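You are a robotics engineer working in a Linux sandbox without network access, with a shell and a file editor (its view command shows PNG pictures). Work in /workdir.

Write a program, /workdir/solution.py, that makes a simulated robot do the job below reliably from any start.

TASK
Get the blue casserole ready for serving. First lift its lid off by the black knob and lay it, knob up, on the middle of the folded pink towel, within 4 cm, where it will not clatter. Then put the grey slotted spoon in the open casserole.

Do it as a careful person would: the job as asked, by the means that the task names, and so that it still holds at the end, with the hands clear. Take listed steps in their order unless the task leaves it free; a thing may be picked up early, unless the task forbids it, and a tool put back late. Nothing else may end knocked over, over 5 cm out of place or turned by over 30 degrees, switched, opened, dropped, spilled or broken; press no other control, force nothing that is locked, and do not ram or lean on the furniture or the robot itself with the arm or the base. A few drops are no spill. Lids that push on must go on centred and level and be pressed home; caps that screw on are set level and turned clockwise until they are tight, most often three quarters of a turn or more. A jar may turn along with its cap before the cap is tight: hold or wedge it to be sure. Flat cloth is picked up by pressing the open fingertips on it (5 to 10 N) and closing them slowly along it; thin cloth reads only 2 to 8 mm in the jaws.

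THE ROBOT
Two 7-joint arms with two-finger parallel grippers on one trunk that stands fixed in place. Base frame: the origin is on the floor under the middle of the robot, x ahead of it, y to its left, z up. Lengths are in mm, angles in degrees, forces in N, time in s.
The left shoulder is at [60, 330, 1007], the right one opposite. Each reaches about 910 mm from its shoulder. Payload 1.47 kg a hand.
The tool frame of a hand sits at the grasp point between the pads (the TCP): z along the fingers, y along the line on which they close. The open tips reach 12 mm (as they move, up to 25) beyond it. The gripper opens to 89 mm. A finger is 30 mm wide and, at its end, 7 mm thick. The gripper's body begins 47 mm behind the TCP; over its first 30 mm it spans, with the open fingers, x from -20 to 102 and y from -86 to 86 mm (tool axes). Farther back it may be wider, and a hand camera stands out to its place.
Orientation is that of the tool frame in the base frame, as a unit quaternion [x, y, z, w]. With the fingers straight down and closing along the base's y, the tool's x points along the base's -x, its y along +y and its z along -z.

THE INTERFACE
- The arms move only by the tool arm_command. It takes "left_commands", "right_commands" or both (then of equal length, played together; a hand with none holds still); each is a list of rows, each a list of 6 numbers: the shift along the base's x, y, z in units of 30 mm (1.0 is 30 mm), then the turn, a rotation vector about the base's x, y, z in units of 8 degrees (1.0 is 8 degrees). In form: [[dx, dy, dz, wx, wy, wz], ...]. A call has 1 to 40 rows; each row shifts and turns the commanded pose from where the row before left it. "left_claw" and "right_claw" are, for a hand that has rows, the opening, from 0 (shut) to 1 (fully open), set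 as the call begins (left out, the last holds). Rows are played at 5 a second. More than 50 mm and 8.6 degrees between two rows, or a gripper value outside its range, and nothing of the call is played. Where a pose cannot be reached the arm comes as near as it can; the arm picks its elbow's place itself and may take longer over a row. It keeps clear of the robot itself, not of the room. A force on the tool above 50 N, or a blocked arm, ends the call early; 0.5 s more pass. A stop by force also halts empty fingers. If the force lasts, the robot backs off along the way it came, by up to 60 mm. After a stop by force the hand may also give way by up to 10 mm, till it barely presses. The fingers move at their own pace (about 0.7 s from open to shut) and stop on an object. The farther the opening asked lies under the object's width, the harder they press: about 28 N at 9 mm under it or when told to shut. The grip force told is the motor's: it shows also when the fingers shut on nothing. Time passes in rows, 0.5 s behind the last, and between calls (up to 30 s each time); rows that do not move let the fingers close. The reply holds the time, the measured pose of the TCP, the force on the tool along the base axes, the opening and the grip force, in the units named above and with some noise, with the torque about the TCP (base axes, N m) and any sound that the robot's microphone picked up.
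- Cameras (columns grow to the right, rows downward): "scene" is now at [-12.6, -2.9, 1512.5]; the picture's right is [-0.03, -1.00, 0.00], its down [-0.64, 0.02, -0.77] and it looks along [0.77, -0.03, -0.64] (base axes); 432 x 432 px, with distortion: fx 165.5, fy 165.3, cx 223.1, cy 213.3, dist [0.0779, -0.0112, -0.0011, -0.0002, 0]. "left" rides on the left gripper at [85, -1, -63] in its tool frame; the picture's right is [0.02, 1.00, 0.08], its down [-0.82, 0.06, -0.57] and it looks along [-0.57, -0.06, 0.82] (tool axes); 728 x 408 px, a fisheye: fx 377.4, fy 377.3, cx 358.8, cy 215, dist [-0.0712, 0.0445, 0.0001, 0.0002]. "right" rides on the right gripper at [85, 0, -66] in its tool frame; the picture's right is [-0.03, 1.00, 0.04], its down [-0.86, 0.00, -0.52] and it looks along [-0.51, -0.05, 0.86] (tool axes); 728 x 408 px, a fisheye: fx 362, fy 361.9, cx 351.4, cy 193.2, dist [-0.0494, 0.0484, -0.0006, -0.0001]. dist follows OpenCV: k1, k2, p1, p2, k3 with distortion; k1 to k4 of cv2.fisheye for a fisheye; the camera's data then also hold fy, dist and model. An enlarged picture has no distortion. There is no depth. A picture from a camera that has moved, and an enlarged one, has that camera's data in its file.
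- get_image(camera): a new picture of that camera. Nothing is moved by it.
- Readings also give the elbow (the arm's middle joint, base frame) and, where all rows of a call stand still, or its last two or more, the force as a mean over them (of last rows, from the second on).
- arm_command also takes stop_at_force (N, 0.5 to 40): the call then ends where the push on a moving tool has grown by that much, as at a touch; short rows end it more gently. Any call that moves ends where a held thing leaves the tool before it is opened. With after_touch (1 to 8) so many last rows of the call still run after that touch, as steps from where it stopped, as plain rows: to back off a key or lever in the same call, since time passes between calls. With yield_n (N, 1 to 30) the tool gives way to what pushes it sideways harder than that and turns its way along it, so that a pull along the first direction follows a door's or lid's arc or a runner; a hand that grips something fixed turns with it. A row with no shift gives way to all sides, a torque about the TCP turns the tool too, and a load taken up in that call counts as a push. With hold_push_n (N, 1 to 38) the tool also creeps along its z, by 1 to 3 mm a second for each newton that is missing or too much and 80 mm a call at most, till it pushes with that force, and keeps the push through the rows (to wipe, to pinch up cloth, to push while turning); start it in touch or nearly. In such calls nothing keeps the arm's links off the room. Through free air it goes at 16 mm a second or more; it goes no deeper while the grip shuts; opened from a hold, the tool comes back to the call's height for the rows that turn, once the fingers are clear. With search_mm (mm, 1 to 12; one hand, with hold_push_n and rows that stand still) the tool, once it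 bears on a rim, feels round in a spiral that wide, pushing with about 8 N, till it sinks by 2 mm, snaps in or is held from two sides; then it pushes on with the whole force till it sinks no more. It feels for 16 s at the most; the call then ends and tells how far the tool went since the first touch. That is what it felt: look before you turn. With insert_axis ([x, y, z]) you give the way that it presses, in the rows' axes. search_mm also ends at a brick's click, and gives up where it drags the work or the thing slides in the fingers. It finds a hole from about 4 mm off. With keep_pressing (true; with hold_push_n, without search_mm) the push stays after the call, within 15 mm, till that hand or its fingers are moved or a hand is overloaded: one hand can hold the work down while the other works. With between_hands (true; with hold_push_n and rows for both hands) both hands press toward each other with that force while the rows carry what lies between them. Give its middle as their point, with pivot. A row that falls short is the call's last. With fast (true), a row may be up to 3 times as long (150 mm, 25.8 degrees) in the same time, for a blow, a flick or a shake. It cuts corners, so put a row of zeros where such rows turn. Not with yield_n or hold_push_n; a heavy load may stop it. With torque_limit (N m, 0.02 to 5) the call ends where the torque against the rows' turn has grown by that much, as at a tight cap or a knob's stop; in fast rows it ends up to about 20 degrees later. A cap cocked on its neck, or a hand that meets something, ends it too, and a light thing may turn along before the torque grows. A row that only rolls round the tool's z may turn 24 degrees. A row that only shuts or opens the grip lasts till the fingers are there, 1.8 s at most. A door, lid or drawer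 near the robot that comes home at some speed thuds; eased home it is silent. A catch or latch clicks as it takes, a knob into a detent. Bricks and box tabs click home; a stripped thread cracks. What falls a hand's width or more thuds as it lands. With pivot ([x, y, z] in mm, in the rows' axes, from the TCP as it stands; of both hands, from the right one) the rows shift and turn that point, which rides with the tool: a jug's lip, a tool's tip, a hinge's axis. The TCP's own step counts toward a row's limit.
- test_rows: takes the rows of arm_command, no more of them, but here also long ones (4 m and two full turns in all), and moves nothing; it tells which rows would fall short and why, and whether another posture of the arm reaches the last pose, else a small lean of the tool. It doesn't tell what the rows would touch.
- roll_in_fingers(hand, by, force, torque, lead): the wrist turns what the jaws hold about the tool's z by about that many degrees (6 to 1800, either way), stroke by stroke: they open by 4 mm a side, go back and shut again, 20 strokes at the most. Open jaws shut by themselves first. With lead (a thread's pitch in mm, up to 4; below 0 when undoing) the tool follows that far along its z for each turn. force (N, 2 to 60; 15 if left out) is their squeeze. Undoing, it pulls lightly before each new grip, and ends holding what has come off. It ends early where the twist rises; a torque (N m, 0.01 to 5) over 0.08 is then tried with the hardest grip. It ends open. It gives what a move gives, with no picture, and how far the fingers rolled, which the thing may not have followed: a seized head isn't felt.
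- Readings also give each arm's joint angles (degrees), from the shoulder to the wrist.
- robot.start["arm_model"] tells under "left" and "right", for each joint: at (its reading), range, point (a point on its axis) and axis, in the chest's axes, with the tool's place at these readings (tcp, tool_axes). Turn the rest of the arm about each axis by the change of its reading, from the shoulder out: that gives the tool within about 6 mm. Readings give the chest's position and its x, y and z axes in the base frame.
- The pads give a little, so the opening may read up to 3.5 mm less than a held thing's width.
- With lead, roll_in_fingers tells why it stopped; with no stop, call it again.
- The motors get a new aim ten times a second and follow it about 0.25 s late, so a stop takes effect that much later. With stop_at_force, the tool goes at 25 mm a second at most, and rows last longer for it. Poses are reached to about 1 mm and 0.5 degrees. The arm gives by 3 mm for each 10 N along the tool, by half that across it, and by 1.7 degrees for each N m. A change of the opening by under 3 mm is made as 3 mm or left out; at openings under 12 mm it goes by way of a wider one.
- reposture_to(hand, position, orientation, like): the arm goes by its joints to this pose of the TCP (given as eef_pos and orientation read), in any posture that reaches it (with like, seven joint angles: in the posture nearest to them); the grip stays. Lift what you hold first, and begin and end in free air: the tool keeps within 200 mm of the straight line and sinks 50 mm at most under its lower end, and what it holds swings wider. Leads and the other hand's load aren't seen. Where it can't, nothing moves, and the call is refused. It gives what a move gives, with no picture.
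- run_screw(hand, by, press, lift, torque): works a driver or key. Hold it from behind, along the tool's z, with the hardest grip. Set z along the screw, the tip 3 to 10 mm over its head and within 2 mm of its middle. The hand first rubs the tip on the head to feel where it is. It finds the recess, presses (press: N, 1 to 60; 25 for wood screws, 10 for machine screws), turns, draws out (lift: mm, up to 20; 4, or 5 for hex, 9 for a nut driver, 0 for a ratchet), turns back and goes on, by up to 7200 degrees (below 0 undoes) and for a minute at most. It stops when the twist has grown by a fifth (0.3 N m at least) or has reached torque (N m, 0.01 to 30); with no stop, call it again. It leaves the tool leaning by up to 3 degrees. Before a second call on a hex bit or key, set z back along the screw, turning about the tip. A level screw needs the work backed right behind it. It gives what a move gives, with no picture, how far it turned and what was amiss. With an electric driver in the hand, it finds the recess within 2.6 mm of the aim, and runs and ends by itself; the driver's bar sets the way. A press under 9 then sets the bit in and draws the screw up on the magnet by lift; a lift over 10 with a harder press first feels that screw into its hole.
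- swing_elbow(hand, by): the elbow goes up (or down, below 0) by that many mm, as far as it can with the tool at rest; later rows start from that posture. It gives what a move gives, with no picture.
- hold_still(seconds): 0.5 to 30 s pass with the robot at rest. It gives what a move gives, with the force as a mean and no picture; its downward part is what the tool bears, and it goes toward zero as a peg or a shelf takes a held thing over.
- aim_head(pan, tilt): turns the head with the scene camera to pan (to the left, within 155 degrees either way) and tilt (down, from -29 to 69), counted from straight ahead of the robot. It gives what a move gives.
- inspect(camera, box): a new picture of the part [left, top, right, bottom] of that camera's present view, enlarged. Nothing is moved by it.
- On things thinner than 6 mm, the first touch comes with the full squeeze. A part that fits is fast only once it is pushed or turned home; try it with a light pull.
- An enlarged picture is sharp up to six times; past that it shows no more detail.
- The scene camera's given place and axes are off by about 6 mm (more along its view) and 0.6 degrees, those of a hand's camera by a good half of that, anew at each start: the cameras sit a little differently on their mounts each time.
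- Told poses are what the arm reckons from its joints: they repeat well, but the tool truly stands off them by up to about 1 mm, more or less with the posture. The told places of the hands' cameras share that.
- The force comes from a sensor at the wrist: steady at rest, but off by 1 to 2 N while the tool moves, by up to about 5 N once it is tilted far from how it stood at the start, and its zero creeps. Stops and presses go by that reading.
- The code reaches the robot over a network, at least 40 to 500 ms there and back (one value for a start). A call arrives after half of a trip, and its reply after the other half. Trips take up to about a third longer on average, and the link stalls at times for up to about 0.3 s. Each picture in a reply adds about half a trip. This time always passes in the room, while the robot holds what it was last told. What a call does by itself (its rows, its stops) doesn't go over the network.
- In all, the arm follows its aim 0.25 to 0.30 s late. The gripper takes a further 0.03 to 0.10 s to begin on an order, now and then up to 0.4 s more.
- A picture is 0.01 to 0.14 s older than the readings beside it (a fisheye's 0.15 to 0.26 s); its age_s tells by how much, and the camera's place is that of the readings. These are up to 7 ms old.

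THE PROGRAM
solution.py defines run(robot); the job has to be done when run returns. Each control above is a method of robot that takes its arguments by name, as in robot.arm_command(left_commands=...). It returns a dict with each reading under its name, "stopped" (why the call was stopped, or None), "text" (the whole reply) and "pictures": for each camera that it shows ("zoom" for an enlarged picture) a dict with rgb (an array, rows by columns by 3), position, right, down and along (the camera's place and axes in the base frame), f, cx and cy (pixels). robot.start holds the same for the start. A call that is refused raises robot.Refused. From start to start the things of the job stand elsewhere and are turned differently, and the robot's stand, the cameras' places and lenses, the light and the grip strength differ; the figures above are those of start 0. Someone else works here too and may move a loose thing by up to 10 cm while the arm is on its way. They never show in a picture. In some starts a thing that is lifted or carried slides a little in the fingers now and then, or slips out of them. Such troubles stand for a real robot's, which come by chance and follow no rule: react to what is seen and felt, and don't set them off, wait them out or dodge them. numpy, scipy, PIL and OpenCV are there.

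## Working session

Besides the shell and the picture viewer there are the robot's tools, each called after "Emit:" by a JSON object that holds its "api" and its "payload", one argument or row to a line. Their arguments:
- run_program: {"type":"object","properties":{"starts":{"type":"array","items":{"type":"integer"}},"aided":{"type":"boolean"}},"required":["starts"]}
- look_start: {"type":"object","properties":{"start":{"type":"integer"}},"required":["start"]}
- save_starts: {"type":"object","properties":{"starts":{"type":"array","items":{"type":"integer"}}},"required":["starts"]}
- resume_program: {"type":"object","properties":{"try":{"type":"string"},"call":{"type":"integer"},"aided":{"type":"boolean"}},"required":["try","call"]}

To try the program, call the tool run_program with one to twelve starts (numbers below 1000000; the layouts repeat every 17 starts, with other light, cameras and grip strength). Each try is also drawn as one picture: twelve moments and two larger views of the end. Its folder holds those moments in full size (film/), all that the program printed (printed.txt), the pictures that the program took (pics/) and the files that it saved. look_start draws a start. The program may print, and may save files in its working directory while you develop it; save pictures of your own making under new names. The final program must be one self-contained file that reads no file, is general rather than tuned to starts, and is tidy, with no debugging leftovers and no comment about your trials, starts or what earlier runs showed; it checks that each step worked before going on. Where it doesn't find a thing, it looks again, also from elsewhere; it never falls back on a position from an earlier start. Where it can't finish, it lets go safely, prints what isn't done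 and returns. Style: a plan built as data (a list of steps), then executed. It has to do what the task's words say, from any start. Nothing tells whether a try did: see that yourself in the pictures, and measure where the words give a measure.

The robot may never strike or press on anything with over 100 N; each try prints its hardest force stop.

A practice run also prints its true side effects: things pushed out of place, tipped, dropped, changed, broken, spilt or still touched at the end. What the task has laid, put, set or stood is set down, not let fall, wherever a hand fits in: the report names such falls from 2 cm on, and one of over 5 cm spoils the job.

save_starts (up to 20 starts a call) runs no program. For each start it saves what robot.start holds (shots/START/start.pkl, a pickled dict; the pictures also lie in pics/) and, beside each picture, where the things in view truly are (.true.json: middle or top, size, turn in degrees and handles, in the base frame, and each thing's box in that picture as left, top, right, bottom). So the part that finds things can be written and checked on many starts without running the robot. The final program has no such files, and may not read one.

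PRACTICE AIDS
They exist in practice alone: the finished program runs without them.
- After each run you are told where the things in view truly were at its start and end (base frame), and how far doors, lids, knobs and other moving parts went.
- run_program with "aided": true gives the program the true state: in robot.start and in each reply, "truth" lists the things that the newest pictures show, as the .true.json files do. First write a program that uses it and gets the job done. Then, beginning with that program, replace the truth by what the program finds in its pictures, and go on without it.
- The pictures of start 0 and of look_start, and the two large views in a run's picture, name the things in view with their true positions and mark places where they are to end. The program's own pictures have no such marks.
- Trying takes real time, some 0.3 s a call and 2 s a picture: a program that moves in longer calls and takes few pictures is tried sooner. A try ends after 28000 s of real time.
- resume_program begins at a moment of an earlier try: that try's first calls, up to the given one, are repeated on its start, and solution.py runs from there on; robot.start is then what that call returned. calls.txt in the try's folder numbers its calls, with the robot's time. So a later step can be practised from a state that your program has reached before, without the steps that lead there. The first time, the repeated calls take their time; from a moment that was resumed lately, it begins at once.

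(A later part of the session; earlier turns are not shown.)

View /workdir/dev/m1.png

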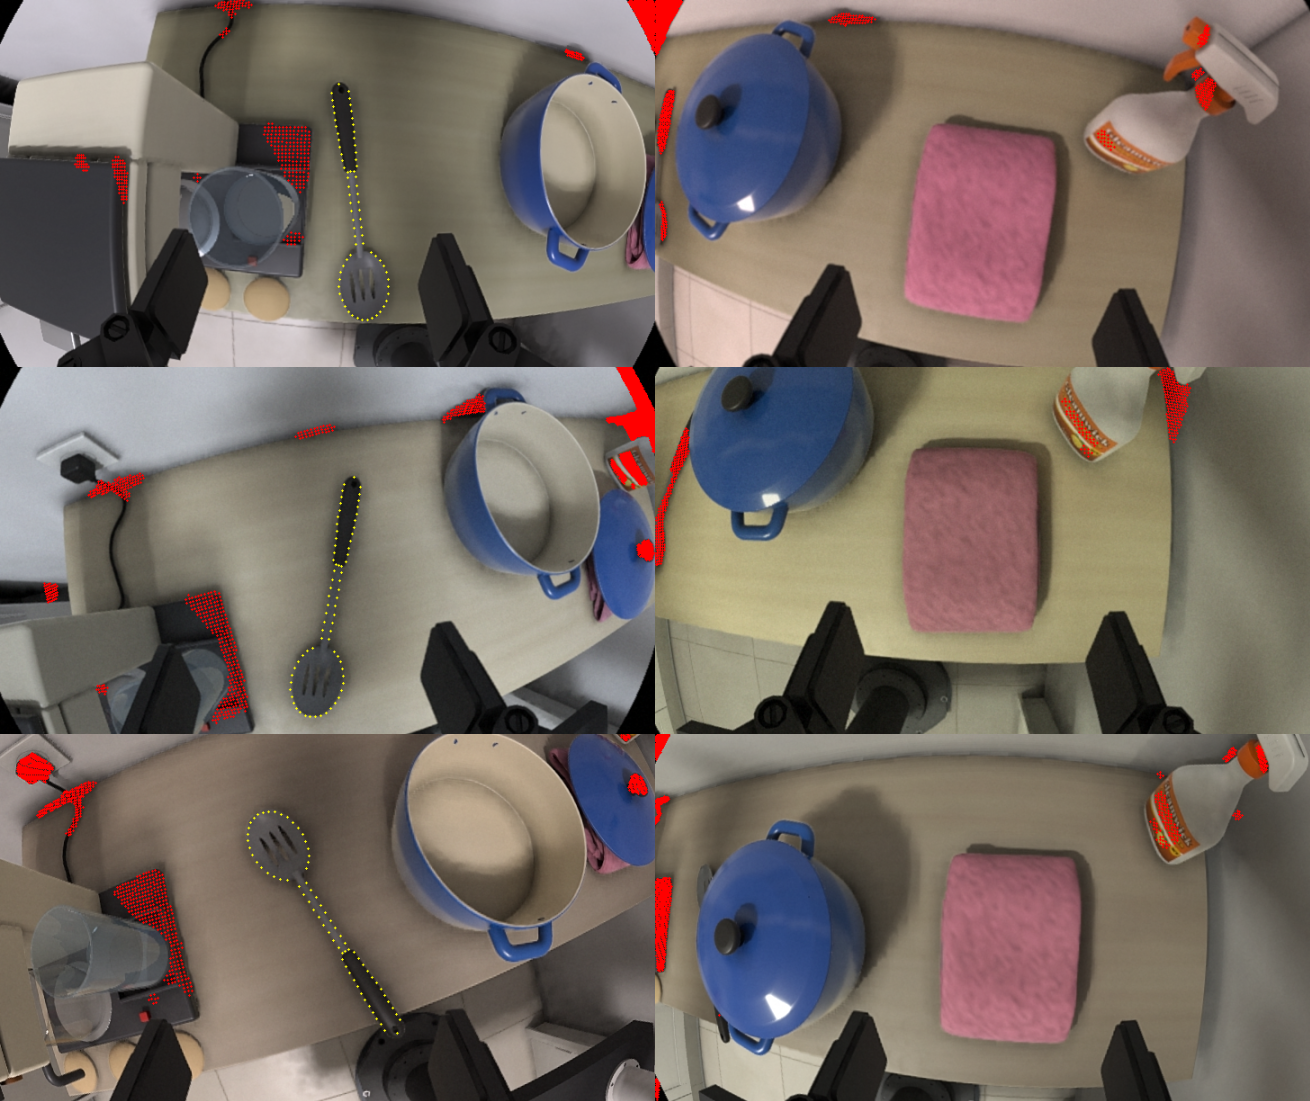

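```bash
cd /workdir && wc -l src/*.py && cat src/1_head.py src/2_vision.py
```

```text
  155 src/1_head.py
  424 src/2_vision.py
  193 src/3_arm.py
  266 src/4_plan.py
  422 src/5_job.py
 1460 total
"""Get the blue casserole ready for serving.

The lid is lifted by its knob and laid on the pink towel; then the slotted spoon is leant in the
pot, bowl on the bottom and grip on the rim. Things are found by fitting their outlines to the
pictures, and moves are checked on a model of the arms before they are made. PLAN, at the end,
lists the steps. Lengths are in mm, angles in degrees, forces in N; poses are 4 x 4 matrices.
"""
from collections import namedtuple
from itertools import product

import cv2
import numpy as np
from scipy.spatial import cKDTree
from scipy.spatial.transform import Rotation

# The casserole's shape in radii of its lid. Rings are (radius, height).
USUAL_RADIUS = 120.0
RIM_HEIGHT, KNOB_HEIGHT = 0.906, 1.292                       # over the worktop, with the lid on
POT_RINGS = [(0.91, 0.0), (0.94, 0.07), (0.99, RIM_HEIGHT)]
INNER_RIM, INNER_FLOOR = (0.96, RIM_HEIGHT), (0.89, 0.04)
KNOB_RINGS = [(0.14, 0.045), (0.165, 0.015), (0.16, -0.03)]  # from the middle of the knob's head
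LID_RINGS = [(1.0, -0.38), (0.98, -0.35), (0.5, -0.21), (0.1, -0.16)]
LID_DEPTH, KNOB_WIDTH = 0.442, 0.333

USUAL_TOWEL = (226.0, 162.0)
TOWEL_HEIGHT = 56.0

# The spoon's frame lies in the middle of its grip, x toward the bowl and z up.
SPOON_RADIUS = 122.5                                         # of the lid that goes with these sizes
GRIP_HALF, GRIP_HEIGHT, GRIP_WIDTH = 60.0, 9.0, 24.0
BOWL_MIDDLE, BOWL_HALF = 214.0, (50.0, 33.0)
BOWL_FOOT = np.array([254.0, 0.0, 2.0])                      # what it stands on when it leans

# The hands.
FULL_OPENING, KNOB_OPENING, SPOON_OPENING = 89.0, 64.0, 46.0
EMPTY_WIDTH = 8.0       # shut fingers that read less hold nothing
FINGER_HALF = 15.0
DOME_GAP = 7.0          # between the finger tips and the lid as they begin to close on the knob
CARRY_PACE = 18.0       # mm a row
CAMERA_PLACE = np.array([85.0, 0.0, -64.0])
VIEW_TILT = 33.0        # at this tilt a hand's camera looks straight down
VIEW_HEIGHT = 410.0     # of that camera over the worktop
HOME_HEIGHT, CLEAR_HEIGHT = 310.0, 230.0
HOME_DISTANCE = {"left": 470.0, "right": 540.0}
WRIST_BACK, WRIST_ASIDE, ARM_SPAN = 247.0, 76.0, 638.0
CLUTTER_HEIGHT = 270.0  # assumed for whatever else stands on the worktop
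UP = np.array([0.0, 0.0, 1.0])


class Setback(Exception):
    """A step didn't do what it should."""


# ---------------------------------------------------------------- geometry

def length(v):
    return np.linalg.norm(v, axis=-1)


def unit(v):
    return v / (length(v)[..., None] + 1e-9)


def heading(angle):
    return np.array([np.cos(np.radians(angle)), np.sin(np.radians(angle)), 0.0])


def bearing(v):
    return np.degrees(np.arctan2(v[1], v[0]))


def wrapped(angle):
    return (angle + 180.0) % 360.0 - 180.0


def apart(a, b):
    """The level distance between points."""
    return length(a[..., :2] - b[..., :2])


def at_height(point, z):
    return np.array([point[0], point[1], z])


def turned(yaw=0.0, pitch=0.0, roll=0.0):
    return Rotation.from_euler("ZYX", [yaw, pitch, roll], degrees=True).as_matrix()


def pose(place=(0.0, 0.0, 0.0), axes=np.eye(3)):
    matrix = np.eye(4)
    matrix[:3, :3], matrix[:3, 3] = axes, place
    return matrix


def raised(matrix, by):
    return pose(UP * by) @ matrix


def placed(matrix, points):
    """Points given in a frame, or in each of a stack of frames, as points of the base frame."""
    return points @ np.swapaxes(matrix[..., :3, :3], -1, -2) + matrix[..., None, :3, 3]


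def slant(matrix):
    return np.degrees(np.arccos(np.clip(matrix[2, 2], -1, 1)))


def hand_axes(yaw, tilt):
    """Fingers down and tilted toward yaw, with the camera on the upper side."""
    return turned(yaw, -tilt, 180.0)


def difference(a, b):
    """The shift and the rotation vector that lead from pose a to pose b."""
    return b[:3, 3] - a[:3, 3], Rotation.from_matrix(b[:3, :3] @ a[:3, :3].T).as_rotvec(degrees=True)


def between(a, b, share):
    shift, turn = difference(a, b)
    part = Rotation.from_rotvec(turn * share, degrees=True).as_matrix()
    return pose(a[:3, 3] + shift * share, part @ a[:3, :3])


def strides(a, b, shift, turn):
    """How many steps of that shift and turn it takes from pose a to pose b."""
    whole_shift, whole_turn = difference(a, b)
    return max(length(whole_shift) / shift, length(whole_turn) / turn, 1e-3)


CIRCLE = np.array([heading(a) for a in range(0, 360, 12)])
FINE_CIRCLE = np.array([heading(a) for a in range(0, 360, 6)])


def rings(profile, radius):
    return np.concatenate([(CIRCLE * r + UP * z) * radius for r, z in profile])


def climb(score, start, steps, halvings=3):
    """The values near start that score best, by a pattern search."""
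    best, top = np.array(start, float), score(np.array(start, float))
    moves = np.concatenate([np.diag(steps), -np.diag(steps)]).astype(float)
    moves = moves[moves.any(axis=1)]
    for _ in range(halvings + 1):
        for _ in range(25):
            before = top
            for move in moves:
                value = score(best + move)
                if value > top:
                    best, top = best + move, value
            if top == before:
                break
        moves /= 2
    return best


# ---------------------------------------------------------------- pictures

class View:
    """A picture with its camera, its colours, and the pixels that the robot doesn't hide."""

    def __init__(self, picture, camera, arms, offset, world):
        self.data = picture
        self.place = np.array(picture["position"], float) + offset
        self.axes = np.array([picture["right"], picture["down"], picture["along"]], float)
        self.focus = np.array([picture["f"], picture.get("fy", picture["f"])])
        self.middle = np.array([picture["cx"], picture["cy"]])
        rgb = white_balanced(cv2.GaussianBlur(np.asarray(picture["rgb"], np.float32), (0, 0), 0.8) + 4)
        self.size = np.array(rgb.shape[1::-1])
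        red, green, blue = rgb.transpose(2, 0, 1)
        high, low = rgb.max(axis=2), rgb.min(axis=2)
        self.blue = (blue > 1.28 * red) & (blue > 1.14 * green)
        self.pink = (red * blue > 1.35 * green ** 2) & (red > blue) & (blue > 0.6 * red) & (green > 0.42 * red)
        self.gaudy = (high > 2.4 * low) & ~self.blue & ~self.pink
        # Logarithms of the colours and of a lightness that is low for black and grey alone.
        self.tones = np.log(np.dstack([rgb, high + 1.5 * (high - low)]))
        self.clear = np.ones(rgb.shape[:2], np.uint8)
        self.world = world
        for arm in arms:
            self.mask_arm(arm, own=arm.side == camera)

    def mask_arm(self, arm, own):
        if own:
            for box in finger_boxes(arm.opening):
                self.clear[self.outline(placed(arm.tool, box)) > 0] = 0
            return
        for middle, radius in zip(*arm.balls(arm.joints, arm.opening)):
            sight = unit(middle - self.place)
            if sight @ self.axes[2] > 0.3:
                across = unit(np.cross(sight, self.axes[1]))
                disc = CIRCLE[:, :2] @ np.array([across, np.cross(sight, across)])
                self.clear[self.outline(middle + disc * (radius + 8)) > 0] = 0

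    def pixels(self, points):
        x, y, z = np.moveaxis((points - self.place) @ self.axes.T, -1, 0)
        k = self.data.get("dist")
        if self.data.get("model") == "fisheye":
            r = np.hypot(x, y) + 1e-9
            t = np.arctan2(r, z)
            scale = t * np.polyval([k[3], k[2], k[1], k[0], 1], t * t) / r
        else:
            scale = 1 / np.maximum(z, 1.0)
            if k is not None:
                scale = scale * np.polyval([k[4], k[1], k[0], 1], np.minimum((x * x + y * y) * scale ** 2, 3))
        return np.stack([x * scale, y * scale], axis=-1) * self.focus + self.middle

    def ray(self, pixel):
        flat = ((np.asarray(pixel, float) - self.middle) / self.focus).reshape(1, 1, 2)
        if "dist" in self.data:
            lens = cv2.fisheye if self.data.get("model") == "fisheye" else cv2
            flat = lens.undistortPoints(flat, np.eye(3), np.array(self.data["dist"], float))
        return unit(np.append(flat.ravel(), 1.0) @ self.axes)

    def down_to(self, ray, z):
        return self.place + ray * (z - self.place[2]) / ray[2]

    def sample(self, layer, points):
        """A layer's values at a two-dimensional array of points; zero outside the picture."""
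        where = self.pixels(points).astype(np.float32)
        return cv2.remap(np.asarray(layer, np.float32), where, None, cv2.INTER_LINEAR)

    def shows(self, points):
        """Whether points are in the picture, hidden neither by the robot nor by the casserole's wall."""
        world = self.world
        to_rim = np.clip((world.rim - points[..., 2:]) / (self.place[2] - points[..., 2:]), 0, 1)
        inside = [apart(points + (self.place - points) * to_rim * share, world.pot) < world.radius * (0.94 + 0.06 * share)
                  for share in (0, 0.5, 1)]
        return (self.sample(self.clear, points) > 0.99) & (inside[0] == inside[1]) & (inside[0] == inside[2])

    def outline(self, points):
        """The pixels that a convex body with these corners covers."""
        corners = np.rint(np.clip(self.pixels(points), -4000, 4000) * 8).astype(np.int32)
        return cv2.fillConvexPoly(np.zeros_like(self.clear), cv2.convexHull(corners), 1, shift=3)

    def patches(self, colour):
        """The rays to the largest patches of a colour under the horizon, and their angular radii."""
        mask = cv2.morphologyEx(colour * self.clear, cv2.MORPH_OPEN, disc_kernel(3))
        _, _, stats, middles = cv2.connectedComponentsWithStats(mask)
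        found = []
        for i in 1 + np.argsort(-stats[1:, cv2.CC_STAT_AREA])[:3]:
            ray, radius = self.ray(middles[i]), np.sqrt(stats[i, cv2.CC_STAT_AREA] / np.pi)
            if radius > 4 and ray[2] < -0.2:
                found.append((ray, length(self.ray(middles[i] + [radius, 0]) - ray)))
        return found


def white_balanced(rgb):
    """The picture without its colour cast, judged by the coolest of its pale pixels."""
    red, green, blue = np.log(rgb[::3, ::3].reshape(-1, 3).T)
    cool, tint = blue - red, red + blue - 2 * green
    pale = (cool > -0.6) & (cool < 0.3) & (np.abs(tint) < 0.3) & (green > np.log(22))
    if pale.sum() < 100:
        return rgb
    cool, tint = np.percentile(cool[pale], 70), np.median(tint[pale])
    return rgb * np.exp([cool / 2, tint / 2, -cool / 2]).astype(np.float32)


def disc_kernel(across):
    return cv2.getStructuringElement(cv2.MORPH_ELLIPSE, (across, across))


def level_grid(middle, z, half, cell):
    line = np.arange(-half, half, cell)
    y, x = np.meshgrid(middle[1] + line, middle[0] + line, indexing="ij")
    return np.stack([x, y, np.full(x.shape, z)], axis=-1)


class Match:
    """Compares a body's outline with the pixels of its colour, in several views at once."""

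    def __init__(self, views, colour, unknown=None):
        self.votes = []
        for view in views:
            votes = np.where(colour(view), 1.0, -1.0) * view.clear
            if unknown:
                votes[unknown(view) > 0] = 0
            self.votes.append((view, votes.astype(np.float32)))

    def covered(self, body, hole):
        for view, votes in self.votes:
            mask = view.outline(body)
            if hole is not None:
                mask[view.outline(hole) > 0] = 0
            yield votes[mask > 0], (length(body.mean(axis=0) - view.place) / view.focus[0]) ** 2

    def score(self, body, hole=None):
        return sum(votes.sum() for votes, _ in self.covered(body, hole))

    def confirms(self, body, area, share, hole=None):
        """Whether so many square mm of the body, and that share of what shows of it, have its colour."""
        good, bad = sum(np.array([(votes > 0).sum(), (votes < 0).sum()]) * size
                        for votes, size in self.covered(body, hole))
        return good > area and good > share * (good + bad)


# ---------------------------------------------------------------- casserole and towel

def find_closed_pot(views):
    """The middle of the covered casserole's foot and its radius, roughly, or None."""
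    shape = rings(POT_RINGS + [(r, z + KNOB_HEIGHT) for r, z in LID_RINGS], USUAL_RADIUS)
    match = Match(views, lambda view: view.blue)
    guesses = [view.place + ray * stretch * USUAL_RADIUS / spread - UP * 0.6 * USUAL_RADIUS
               for view in views for ray, spread in view.patches(view.blue)
               for stretch in np.arange(0.6, 1.15, 0.03)]
    guesses = [[*foot, 1.0] for foot in guesses if length(foot[:2]) < 1300]
    if not guesses:
        return None

    def grown(points, values):
        """Growing about the first camera leaves the outline in its picture as it is."""
        return views[0].place + (points + values[:3] - views[0].place) * np.clip(values[3], 0.9, 1.08)

    def score(values):
        return match.score(grown(shape, values))
    best = climb(score, max(guesses, key=score), [12, 12, 12, 0.03])
    if not match.confirms(grown(shape, best), 25000, 0.75):
        return None
    return grown(np.zeros(3), best), USUAL_RADIUS * np.clip(best[3], 0.9, 1.08)


def find_open_pot(view, world):
    """The middle of the open casserole's foot, from the line of its rim, or None."""
    lid = placed(world.lid, rings(LID_RINGS + [(1.0, -0.47), (1.0, -0.3)], world.radius * 1.08))
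    free = (view.clear * (1 - view.outline(lid))).astype(np.float32)

    def scores(middles, gap):
        inner, top, outer = (view.sample(view.tones, middles[:, None] + FINE_CIRCLE * (0.98 * world.radius + out))[..., :3]
                             for out in (-gap, 0, gap))
        contrast = np.tanh((np.abs(top - inner).max(axis=-1) + np.abs(top - outer).max(axis=-1)) / 0.4)
        shown = view.sample(free, middles[:, None] + FINE_CIRCLE * world.radius) > 0.99
        return np.where(shown, contrast, 0.25).mean(axis=1)
    guesses = level_grid(world.pot, world.rim, 120, 4.0).reshape(-1, 3)
    rough = scores(guesses, 4)
    if rough.max() < 0.52:
        return None
    return at_height(climb(lambda middle: scores(middle[None], 3)[0], guesses[np.argmax(rough)], [2, 2, 0], 1), world.table)


def find_pot_yaw(view, world):
    """The direction of the casserole's two handles, seen from above."""
    bar = np.array([[x, y, 0.8] for x in (-1.2, 1.2) for y in np.linspace(-0.22, 0.22, 7)]) * world.radius
    yaws = np.arange(0, 180, 4)
    points = np.array([placed(pose(world.pot, turned(yaw)), bar) for yaw in yaws])
    return yaws[np.argmax(view.sample((view.blue - 0.3) * view.clear, points).sum(axis=1))]


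def spot_knob(view, near, z):
    """Where a dark spot with blue round it appears on the level z, or None."""
    cell = 3.0
    grid = level_grid(near, z, 450, cell)
    clear = view.sample(view.clear, grid)
    blue = view.sample(view.blue * view.clear, grid)
    if blue.sum() * cell ** 2 < 3000:
        return None
    lightness = view.sample(view.tones[..., 3], grid)
    dark = (lightness < np.median(lightness[blue > 0.5]) - 0.3) * (clear - blue)
    ring = disc_kernel(41) - np.pad(disc_kernel(27), 7)

    def mean(layer, kernel):
        return cv2.filter2D(layer, -1, kernel / kernel.sum())
    blue_round = mean(blue, ring) / np.maximum(mean(clear, ring), 0.5)
    score = mean(dark, disc_kernel(13)) * (blue_round > 0.6) * blue_round
    best = np.unravel_index(np.argmax(cv2.GaussianBlur(score, (0, 0), 2)), score.shape)
    return grid[best] if score[best] > 0.3 else None


def knob_fit(views, radius, guess, steps):
    """The middle of the knob's head near a guess, or None."""
    head = rings(KNOB_RINGS, radius)
    match = Match(views, lambda view: ~view.blue)
    knob = climb(lambda place: match.score(head + place), guess, steps)
    lid = Match(views, lambda view: view.blue)
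    surround = head * [2.2, 2.2, 1] + knob
    if match.confirms(head + knob, 600 * len(views), 0.85) and lid.confirms(surround, 1000, 0.7, head + knob):
        return knob
    return None


def lid_fit(views, knob, radius, level):
    """The pose of the lid round its knob, and its radius, which is measured only on a level lid."""
    match = Match(views, lambda view: view.blue)

    def frame(values):
        return pose(knob, turned(0, values[0], values[1]))

    def score(values):
        return match.score(placed(frame(values), rings(LID_RINGS, values[2])))
    best = climb(score, [0, 0, radius], [0, 0, 3] if level else [6, 6, 0])
    return frame(best), best[2]


def find_knob(views, near, radius):
    """The middle of the knob's head from two views of one camera, or None."""
    spots = [spot_knob(view, near, near[2]) for view in views]
    if any(spot is None for spot in spots):
        return None
    rays = [unit(spot - view.place) for spot, view in zip(spots, views)]
    across = [np.eye(3) - np.outer(ray, ray) for ray in rays]
    crossing = np.linalg.lstsq(sum(across), sum(a @ view.place for a, view in zip(across, views)), rcond=None)[0]
    return knob_fit(views, radius, crossing, [1, 1, 2]) if abs(crossing[2] - near[2]) < 130 else None


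Towel = namedtuple("Towel", "middle yaw size")


def find_towel(views, table, known=None, sized=False):
    """The folded towel, or None. It has the size of the known one unless it is to be sized anew."""
    match = Match(views, lambda view: view.pink, lambda view: cv2.dilate(view.blue.astype(np.uint8), disc_kernel(5)))
    size = known.size if known else USUAL_TOWEL

    def body(values):
        x, y, yaw, long, wide = values
        corners = [[sx * (long / 2 - inset - cx), sy * (wide / 2 - inset - cy), z]
                   for sx, sy, (cx, cy) in product((-1, 1), (-1, 1), ((0, 10), (10, 0)))
                   for inset, z in ((0, 8), (0, 38), (14, TOWEL_HEIGHT))]
        return placed(pose([x, y, table], turned(yaw)), np.array(corners))

    def score(values):
        return match.score(body(values))
    spots = [view.down_to(ray, table + 40) for view in views for ray, _ in view.patches(view.pink)[:2]]
    guesses = [[*(spot + unit(spot * [1, 1, 0]) * behind)[:2], yaw, *size]
               for spot in spots for behind in (0, 45, 90, 135) for yaw in range(0, 180, 30)]
    starts = sorted(guesses, key=score)[-4:] + ([[*known.middle[:2], known.yaw, *size]] if known else [])
    if not starts:
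        return None
    best = max((climb(score, start, [16, 16, 8, 0, 0], 2) for start in starts), key=score)
    best = climb(score, best, [4, 4, 2, 4 * sized, 4 * sized], 2)
    if not match.confirms(body(best), 2500, 0.6):
        return None
    return Towel(at_height(best, table + TOWEL_HEIGHT), best[2], tuple(best[3:]))


# ---------------------------------------------------------------- spoon

Spoon = namedtuple("Spoon", "pose scale")


def spoon_edges(gap=2.5):
    """Pairs of points just inside and outside the spoon's outline, and the part that each is on."""
    edges = [((-GRIP_HALF, 0, 0), (-1, 0, 0), 0)]
    edges += [((GRIP_HALF, y, 2), (1, 0, 0), 0) for y in (-4, 0, 4)]
    for side in (-1, 1):
        edges += [((x, side * np.interp(x, [-30, 0, 60], [11.5, 11.3, 8]), 0), (0, side, 0), 0)
                  for x in np.linspace(-48, 54, 12)]
        edges += [((x, side * 5, 3), (0, side, 0), 1) for x in np.linspace(68, 155, 9)]
    edges += [((BOWL_MIDDLE + x * BOWL_HALF[0], y * BOWL_HALF[1], 9), unit(np.array([x / 1.5, y, 0])), 2)
              for x, y, _ in CIRCLE if x > -0.96]
    points, outward, parts = (np.array(column) for column in zip(*edges))
    return points - gap * outward, points + gap * outward, parts


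SPOON_INSIDE, SPOON_OUTSIDE, SPOON_PARTS = spoon_edges()


def spoon_contrast(view, frames):
    """For scaled frames: how clearly each edge point shows, from 0 to 1, and whether it is in view."""
    inside, outside = placed(frames, SPOON_INSIDE), placed(frames, SPOON_OUTSIDE)
    step = view.sample(view.tones, outside) - view.sample(view.tones, inside)
    darker = np.tanh(np.maximum(step[..., 3], 0) / 0.7)
    greyer = np.tanh((np.abs(step[..., 1]) + 2 * np.maximum(step[..., 0] - step[..., 2], 0)) / 0.35)
    return np.where(SPOON_PARTS == 0, darker, greyer), view.shows(inside) & view.shows(outside)


def spoon_scores(views, spoons):
    frames = np.array([spoon.pose @ np.diag([spoon.scale] * 3 + [1]) for spoon in spoons])
    return np.mean([np.where(shown, contrast, 0.3).mean(axis=1)
                    for contrast, shown in (spoon_contrast(view, frames) for view in views)], axis=0)


def spoon_shows(view, spoon):
    """Whether the black grip shows where it should, and the grey shaft or bowl with it."""
    contrast, shown = spoon_contrast(view, (spoon.pose @ np.diag([spoon.scale] * 3 + [1]))[None])
    parts = [contrast[shown & (SPOON_PARTS == part)] for part in range(3)]
    grey = [part.mean() for part in parts[1:] if part.size >= 6]
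    return parts[0].size >= 10 and parts[0].mean() > 0.5 and (not grey or np.mean(grey) > 0.42)


def dark_bars(view, near, z):
    """The two ends of each dark bar that might be the spoon's grip, as they appear on the level z."""
    cell = 2.0
    grid = level_grid(near, z, 600, cell)
    shown = view.shows(grid)
    lightness = np.where(shown, view.sample(view.tones[..., 3], grid), 0).astype(np.float32)
    depth = cv2.morphologyEx(lightness, cv2.MORPH_BLACKHAT, disc_kernel(29)) * shown
    bars = []
    for limit, across in product((0.45, 0.7, 0.95, 1.2), (7, 9)):
        mask = cv2.morphologyEx((depth > limit).astype(np.uint8), cv2.MORPH_CLOSE, disc_kernel(3))
        mask = cv2.morphologyEx(mask, cv2.MORPH_OPEN, disc_kernel(across))
        for contour in cv2.findContours(mask, cv2.RETR_LIST, cv2.CHAIN_APPROX_SIMPLE)[0]:
            middle, sides, angle = cv2.minAreaRect(contour)
            long, wide = max(sides) * cell, min(sides) * cell
            if 70 < long < 240 and 12 < wide < min(50, long / 2.8):
                half = heading(angle if sides[0] > sides[1] else angle + 90) * (long + cell) / 2
                middle = grid[0, 0] + np.append(middle, 0) * cell
                if all(length(middle - (a + b) / 2) > 4 for a, b in bars):
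                    bars.append((middle - half, middle + half))
    return bars


def spoon_through(butt, neck, scale):
    """The spoon whose grip points from butt to neck and meets the shaft at neck."""
    along = unit(neck - butt)
    return Spoon(pose(neck - along * GRIP_HALF * scale, turned(bearing(along), -np.degrees(np.arcsin(along[2])))), scale)


def spoon_fit(views, spoon, in_depth, sized=False):
    """The spoon moved a little to where its outline fits best."""
    def varied(values):
        shift, (yaw, pitch, growth) = values[:3], values[3:]
        return Spoon(spoon.pose @ pose(shift, turned(yaw, pitch)), np.clip(spoon.scale + growth, 0.85, 1.15))
    steps = [4, 2, 4 * in_depth, 1, 3 * in_depth, 0.02 * sized]
    return varied(climb(lambda values: spoon_scores(views, [varied(values)])[0], np.zeros(6), steps))


def find_spoon(views, near, table, scale=None, lying=True):
    """The spoon, lying on the worktop or else at any height and slope, or None."""
    view, low = views[0], table + GRIP_HEIGHT
    bars = dark_bars(view, near, low) + ([] if lying else dark_bars(view, near, low + 110))
    heights = [(0, 0)] if lying else [(z + rise, z) for z in range(0, 150, 6) for rise in range(-72, 97, 8)
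                                      if z + rise >= 0 and z - 1.5 * rise > -25]
    scales = [scale] if scale else np.arange(0.88, 1.1, 0.03) if lying else [1.0]
    starts = []
    for bar in bars:
        for butt, neck in (bar, bar[::-1]):
            ends = [(view.down_to(butt - view.place, low + a), view.down_to(neck - view.place, low + b))
                    for a, b in heights]
            spoons = [spoon_through(a, b, s) for a, b in ends for s in scales if 70 < length(a - b) < 150]
            if lying:
                spoons = [Spoon(s.pose @ pose([x, 0, 0], turned(yaw)), s.scale)
                          for s in spoons for x in (-8, 0, 8, 16) for yaw in (-2, 0, 2)]
            if spoons:
                scores = spoon_scores(views, spoons)
                starts.append((scores.max(), spoons[np.argmax(scores)]))
    starts.sort(key=lambda start: -start[0])
    fits = [spoon_fit(views, spoon, len(views) > 1, scale is None) for _, spoon in starts[:4]]
    fits = [spoon for spoon in fits if all(spoon_shows(v, spoon) for v in views)]
    return fits[np.argmax(spoon_scores(views, fits))] if fits else None


def best_spoon(views, near, table, known):
    """The spoon from two views, or None. It is sought where it was, on the worktop, then at any slope."""
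    scale = known and known.scale
    fits = [find_spoon(views, near, table, scale), known and spoon_fit(views, known, in_depth=True)]
    fits = [spoon for spoon in fits if spoon and all(spoon_shows(view, spoon) for view in views)]
    if not fits or spoon_scores(views, fits).max() < 0.6:
        fits += filter(None, [find_spoon(views, near, table, scale, lying=False)])
    return fits[np.argmax(spoon_scores(views, fits))] if fits else None


def find_clutter(overhead, front, world):
    """Points of the worktop where something dark or gaudy stands that isn't part of the job."""
    grid = level_grid(world.pot, world.table + 10, 800, 5.0)

    def marks(view):
        shown, lightness = view.shows(grid), view.sample(view.tones[..., 3], grid)
        usual = np.percentile(view.tones[..., 3][view.clear > 0], 60)
        return shown & ((lightness < usual - 0.8) | (view.sample(view.gaudy, grid) > 0.5)), shown
    taken, _ = marks(overhead)
    confirmed, shown = marks(front)
    taken &= (cv2.dilate(confirmed.astype(np.uint8), disc_kernel(5)) > 0) | ~shown
    points = grid[cv2.morphologyEx(taken.astype(np.uint8), cv2.MORPH_OPEN, disc_kernel(3)) > 0]
    own = [(world.pot, world.radius + 35), (world.lid[:3, 3], world.radius + 10), (world.towel.middle, 115)]
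    if world.spoon:
        own += [(middle, radius + 15) for middle, radius in zip(*spoon_balls(world.spoon))]
    front_edge = min(length(middle[:2]) - radius for middle, radius in own) + 35
    points = points[length(points[:, :2]) > front_edge]
    for middle, radius in own:
        points = points[apart(points, middle) > radius]
    return points[:, :2]


def spoon_middle(spoon):
    return placed(spoon.pose, np.array([[80.0, 0, 0]]))[0]


def spoon_balls(spoon):
    along = np.array([-50.0, -15, 20, 55, 95, 135, 195, 232]) * spoon.scale
    return placed(spoon.pose, np.outer(along, [1, 0, 0])), np.array([12.0, 12, 11, 9, 7, 7, 33, 33])
```

```bash
cd /workdir && cat src/3_arm.py
```

```text
# ---------------------------------------------------------------- arms

def finger_reach(opening):
    """How far the finger tips stand beyond the TCP; they swing forward as they close."""
    return np.sqrt(55.0 ** 2 - (opening / 2 - 9.0) ** 2) - 30.0


def lowest_tip(axes, opening):
    """How far the lowest corner of the finger tips lies under the TCP."""
    return (np.abs(axes[..., 2, 0]) * FINGER_HALF + np.abs(axes[..., 2, 1]) * (opening / 2 + 7)
            - axes[..., 2, 2] * finger_reach(opening))


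def finger_boxes(opening):
    inner = opening / 2 - 3
    return [np.array(list(product((-17, 17), (side * inner, side * (inner + thick)), span)), float)
            for side in (-1, 1) for thick, span in ((20, (-30, finger_reach(opening) + 2)), (55, (-60, -20)))]


def hand_balls(opening):
    """Balls that cover a hand and its wrist, in the tool frame: middles and radii. Fingers come first."""
    half = opening / 2
    pairs = [(half + 3, 6, 12), (half + 8, -20, 16), (half + 24, -55, 18), (20, -92, 33), (10, -135, 42)]
    balls = [(0, side * y, z, r) for y, z, r in pairs for side in (-1, 1)]
    balls += [(0, 0, -180, 44), (0, 0, -215, 46), (0, 0, -250, 48),
              (87, 0, -68, 23), (62, 0, -105, 14), (-45, 0, -135, 22)]
    balls = np.array(balls, float)
    return balls[:, :3], balls[:, 3]


class Arm:
    """One arm: its readings, a model of its joints, and its moves."""

    def __init__(self, robot, side, readings):
        self.robot, self.side, self.readings = robot, side, readings
        model, chest = robot.start["arm_model"][side], np.array(robot.start["chest position"])
        self.zero, self.limits = np.array(model["at"]), np.array(model["range"])
        self.points, self.hinges = np.array(model["point"]) + chest, unit(np.array(model["axis"]))
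        self.zero_tool = pose(np.array(model["tcp"]) + chest, np.array(model["tool_axes"]).T)
        self.shoulder = self.points[0]
        self.home_yaw = None        # set once it is in its working posture
        self.empty_force = 0.0

    @property
    def tool(self):
        return pose(self.reading("eef_pos"), Rotation.from_quat(self.reading("orientation")).as_matrix())

    @property
    def joints(self):
        return self.reading("joint angles")

    @property
    def opening(self):
        return float(self.reading("gripper_width"))

    def reading(self, name):
        return np.array(self.readings[f"{self.side}_{name}"], float)

    def forward(self, joints):
        """The tool's pose, and each joint's place and axis, at these joint angles."""
        axes, shift, places, hinges = np.eye(3), np.zeros(3), [], []
        for point, hinge, angle in zip(self.points, self.hinges, np.radians(joints - self.zero)):
            places.append(axes @ point + shift)
            hinges.append(axes @ hinge)
            axes = axes @ cv2.Rodrigues(hinge * angle)[0]
            shift = places[-1] - axes @ point
        return pose(shift, axes) @ self.zero_tool, np.array(places), np.array(hinges)

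    def solve(self, joints, goal):
        """The joint angles that reach the goal with the least change, or None."""
        for _ in range(25):
            tool, places, hinges = self.forward(joints)
            error = np.append((goal - tool)[:3, 3] / 300, cv2.Rodrigues(goal[:3, :3] @ tool[:3, :3].T)[0])
            if length(error) < 2e-3:
                within = np.all((joints > self.limits[:, 0] + 4) & (joints < self.limits[:, 1] - 4))
                return joints if within and length(places[5] - self.shoulder) < ARM_SPAN else None
            rates = np.vstack([np.cross(hinges, tool[:3, 3] - places).T / 300, hinges.T])
            change = rates.T @ np.linalg.solve(rates @ rates.T + 1e-3 * np.eye(6), error)
            joints = joints + np.degrees(change) * min(1.0, 0.3 / np.abs(change).max())
        return None

    def trace(self, path):
        """The joint angles along a path from the present pose, or None where the arm can't follow it."""
        postures = [self.joints]
        for a, b in zip([self.tool] + path, path):
            count = int(np.ceil(strides(a, b, 40, 12)))
            for i in range(1, count + 1):
                postures.append(self.solve(postures[-1], between(a, b, i / count)))
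                if postures[-1] is None:
                    return None
        return postures[1:]

    def strain(self, tools):
        """For tool poses, roughly: the distance from shoulder to wrist, and the last joint's angle."""
        to_wrist = tools[..., :3, 3] - WRIST_BACK * tools[..., :3, 2] - self.shoulder
        x, y, z = np.moveaxis(np.einsum("...i,...ij->...j", to_wrist, tools[..., :3, :3]), -1, 0)
        elbow_side = x - 0.3 * length(to_wrist) * tools[..., 2, 0]
        return np.hypot(z, np.hypot(x, y) - WRIST_ASIDE), np.degrees(np.arctan2(y, elbow_side))

    def balls(self, joints, opening):
        """Balls that cover the hand and the arm: middles and radii."""
        tool, places, _ = self.forward(joints)
        middles, radii = hand_balls(opening)
        links = np.concatenate([np.linspace(places[5], places[3], 7), np.linspace(places[3], places[0], 5)[1:]])
        return np.concatenate([placed(tool, middles), links]), np.append(radii, np.linspace(55, 85, len(links)))

    def command(self, rows, opening=None, **options):
        if opening is not None:
            options[f"{self.side}_claw"] = opening / FULL_OPENING
        self.readings.update(self.robot.arm_command(**{f"{self.side}_commands": rows}, **options))
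        return self.readings["stopped"]

    def rows(self, path, pace, eased):
        """Rows along a path, pace mm each at most, starting and ending softly if eased."""
        path = [self.tool] + path
        marks = np.cumsum([0] + [strides(a, b, pace, min(7.5, 0.35 * pace)) for a, b in zip(path, path[1:])])
        count = int(np.ceil(marks[-1])) + (2 if eased and marks[-1] > 0.3 else 0)
        speeds = np.array([min(i + 1, count - i, 3) if eased else 1 for i in range(count)])
        poses = [path[0]]
        for mark in np.cumsum(speeds) / speeds.sum() * marks[-1]:
            i = min(np.searchsorted(marks, mark), len(path) - 1)
            poses.append(between(path[i - 1], path[i], (mark - marks[i - 1]) / (marks[i] - marks[i - 1])))
        steps = [difference(a, b) for a, b in zip(poses, poses[1:])]
        return [np.append(shift / 30, turn / 8).tolist() for shift, turn in steps]

    def move(self, path, pace=25.0, opening=None):
        """Follows the path to its end."""
        if self.trace(path) is None:
            raise Setback(f"the {self.side} arm can't reach along its way")
        rows = self.rows(path, pace, eased=True) + [[0.0] * 6]
        for first in range(0, len(rows), 40):
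            stopped = self.command(rows[first:first + 40], opening)
            if stopped:
                raise Setback(stopped)
        if strides(self.tool, path[-1], 8, 4) > 1:
            raise Setback(f"the {self.side} arm fell short")

    def feel(self, goal, force, pace=1.5):
        """Creeps toward the goal and tells whether it touched something on the way."""
        rows = self.rows([goal], pace, eased=False)
        return any(self.command(rows[first:first + 40], stop_at_force=force) for first in range(0, len(rows), 40))

    def rest(self, opening=None):
        """Stands still for a moment, while the fingers move to an opening if one is given."""
        self.command([[0.0] * 6] * (3 if opening is None else 5), opening)

    def load(self):
        """The weight that the hand bears."""
        self.rest()
        return self.empty_force - self.reading("contact_force")[2]

    def tare(self):
        self.rest()
        self.empty_force = self.reading("contact_force")[2]

    def short_of(self, goal):
        return length(goal[:3, 3] - self.tool[:3, 3])

    def rise_to(self, height):
        """Goes straight up toward that height, as far as it can."""
        for rise in np.arange(height - self.tool[2, 3], 3, -15):
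            if self.trace([raised(self.tool, rise)]) is not None:
                self.move([raised(self.tool, rise)], pace=18)
                return

    def outstretched(self, yaw, distance, table):
        return pose(at_height(self.shoulder + heading(yaw) * distance, table + HOME_HEIGHT), hand_axes(yaw, VIEW_TILT))

    def home(self, table):
        return self.outstretched(self.home_yaw, HOME_DISTANCE[self.side], table)

    def deploy(self, yaw, distance, table):
        """Takes up the working posture: elbow over the line to the hand, camera on the far side."""
        goal = self.outstretched(yaw, distance, table)
        joints = self.solve(np.array([yaw * self.hinges[0, 2], -10, 0, 110, 0, 45, 0]), goal)
        self.readings.update(self.robot.reposture_to(
            hand=self.side, position=goal[:3, 3].tolist(),
            orientation=Rotation.from_matrix(goal[:3, :3]).as_quat().tolist(), like=joints.tolist()))
        if self.readings["stopped"]:
            raise Setback(self.readings["stopped"])

    def viewpoint(self, target, height, aside=(0.0, 0.0, 0.0)):
        """A tool pose whose camera looks at the target from that height, as steeply as the arm can."""
        yaw = bearing(target - self.shoulder)
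        for tilt in np.arange(VIEW_TILT, 75, 3):
            back = (height - target[2]) * np.tan(np.radians(tilt - VIEW_TILT))
            axes = hand_axes(yaw, tilt)
            tool = pose(at_height(target + aside - heading(yaw) * back, height) - axes @ CAMERA_PLACE, axes)
            if self.strain(tool)[0] < ARM_SPAN - 15:
                break
        return tool
```

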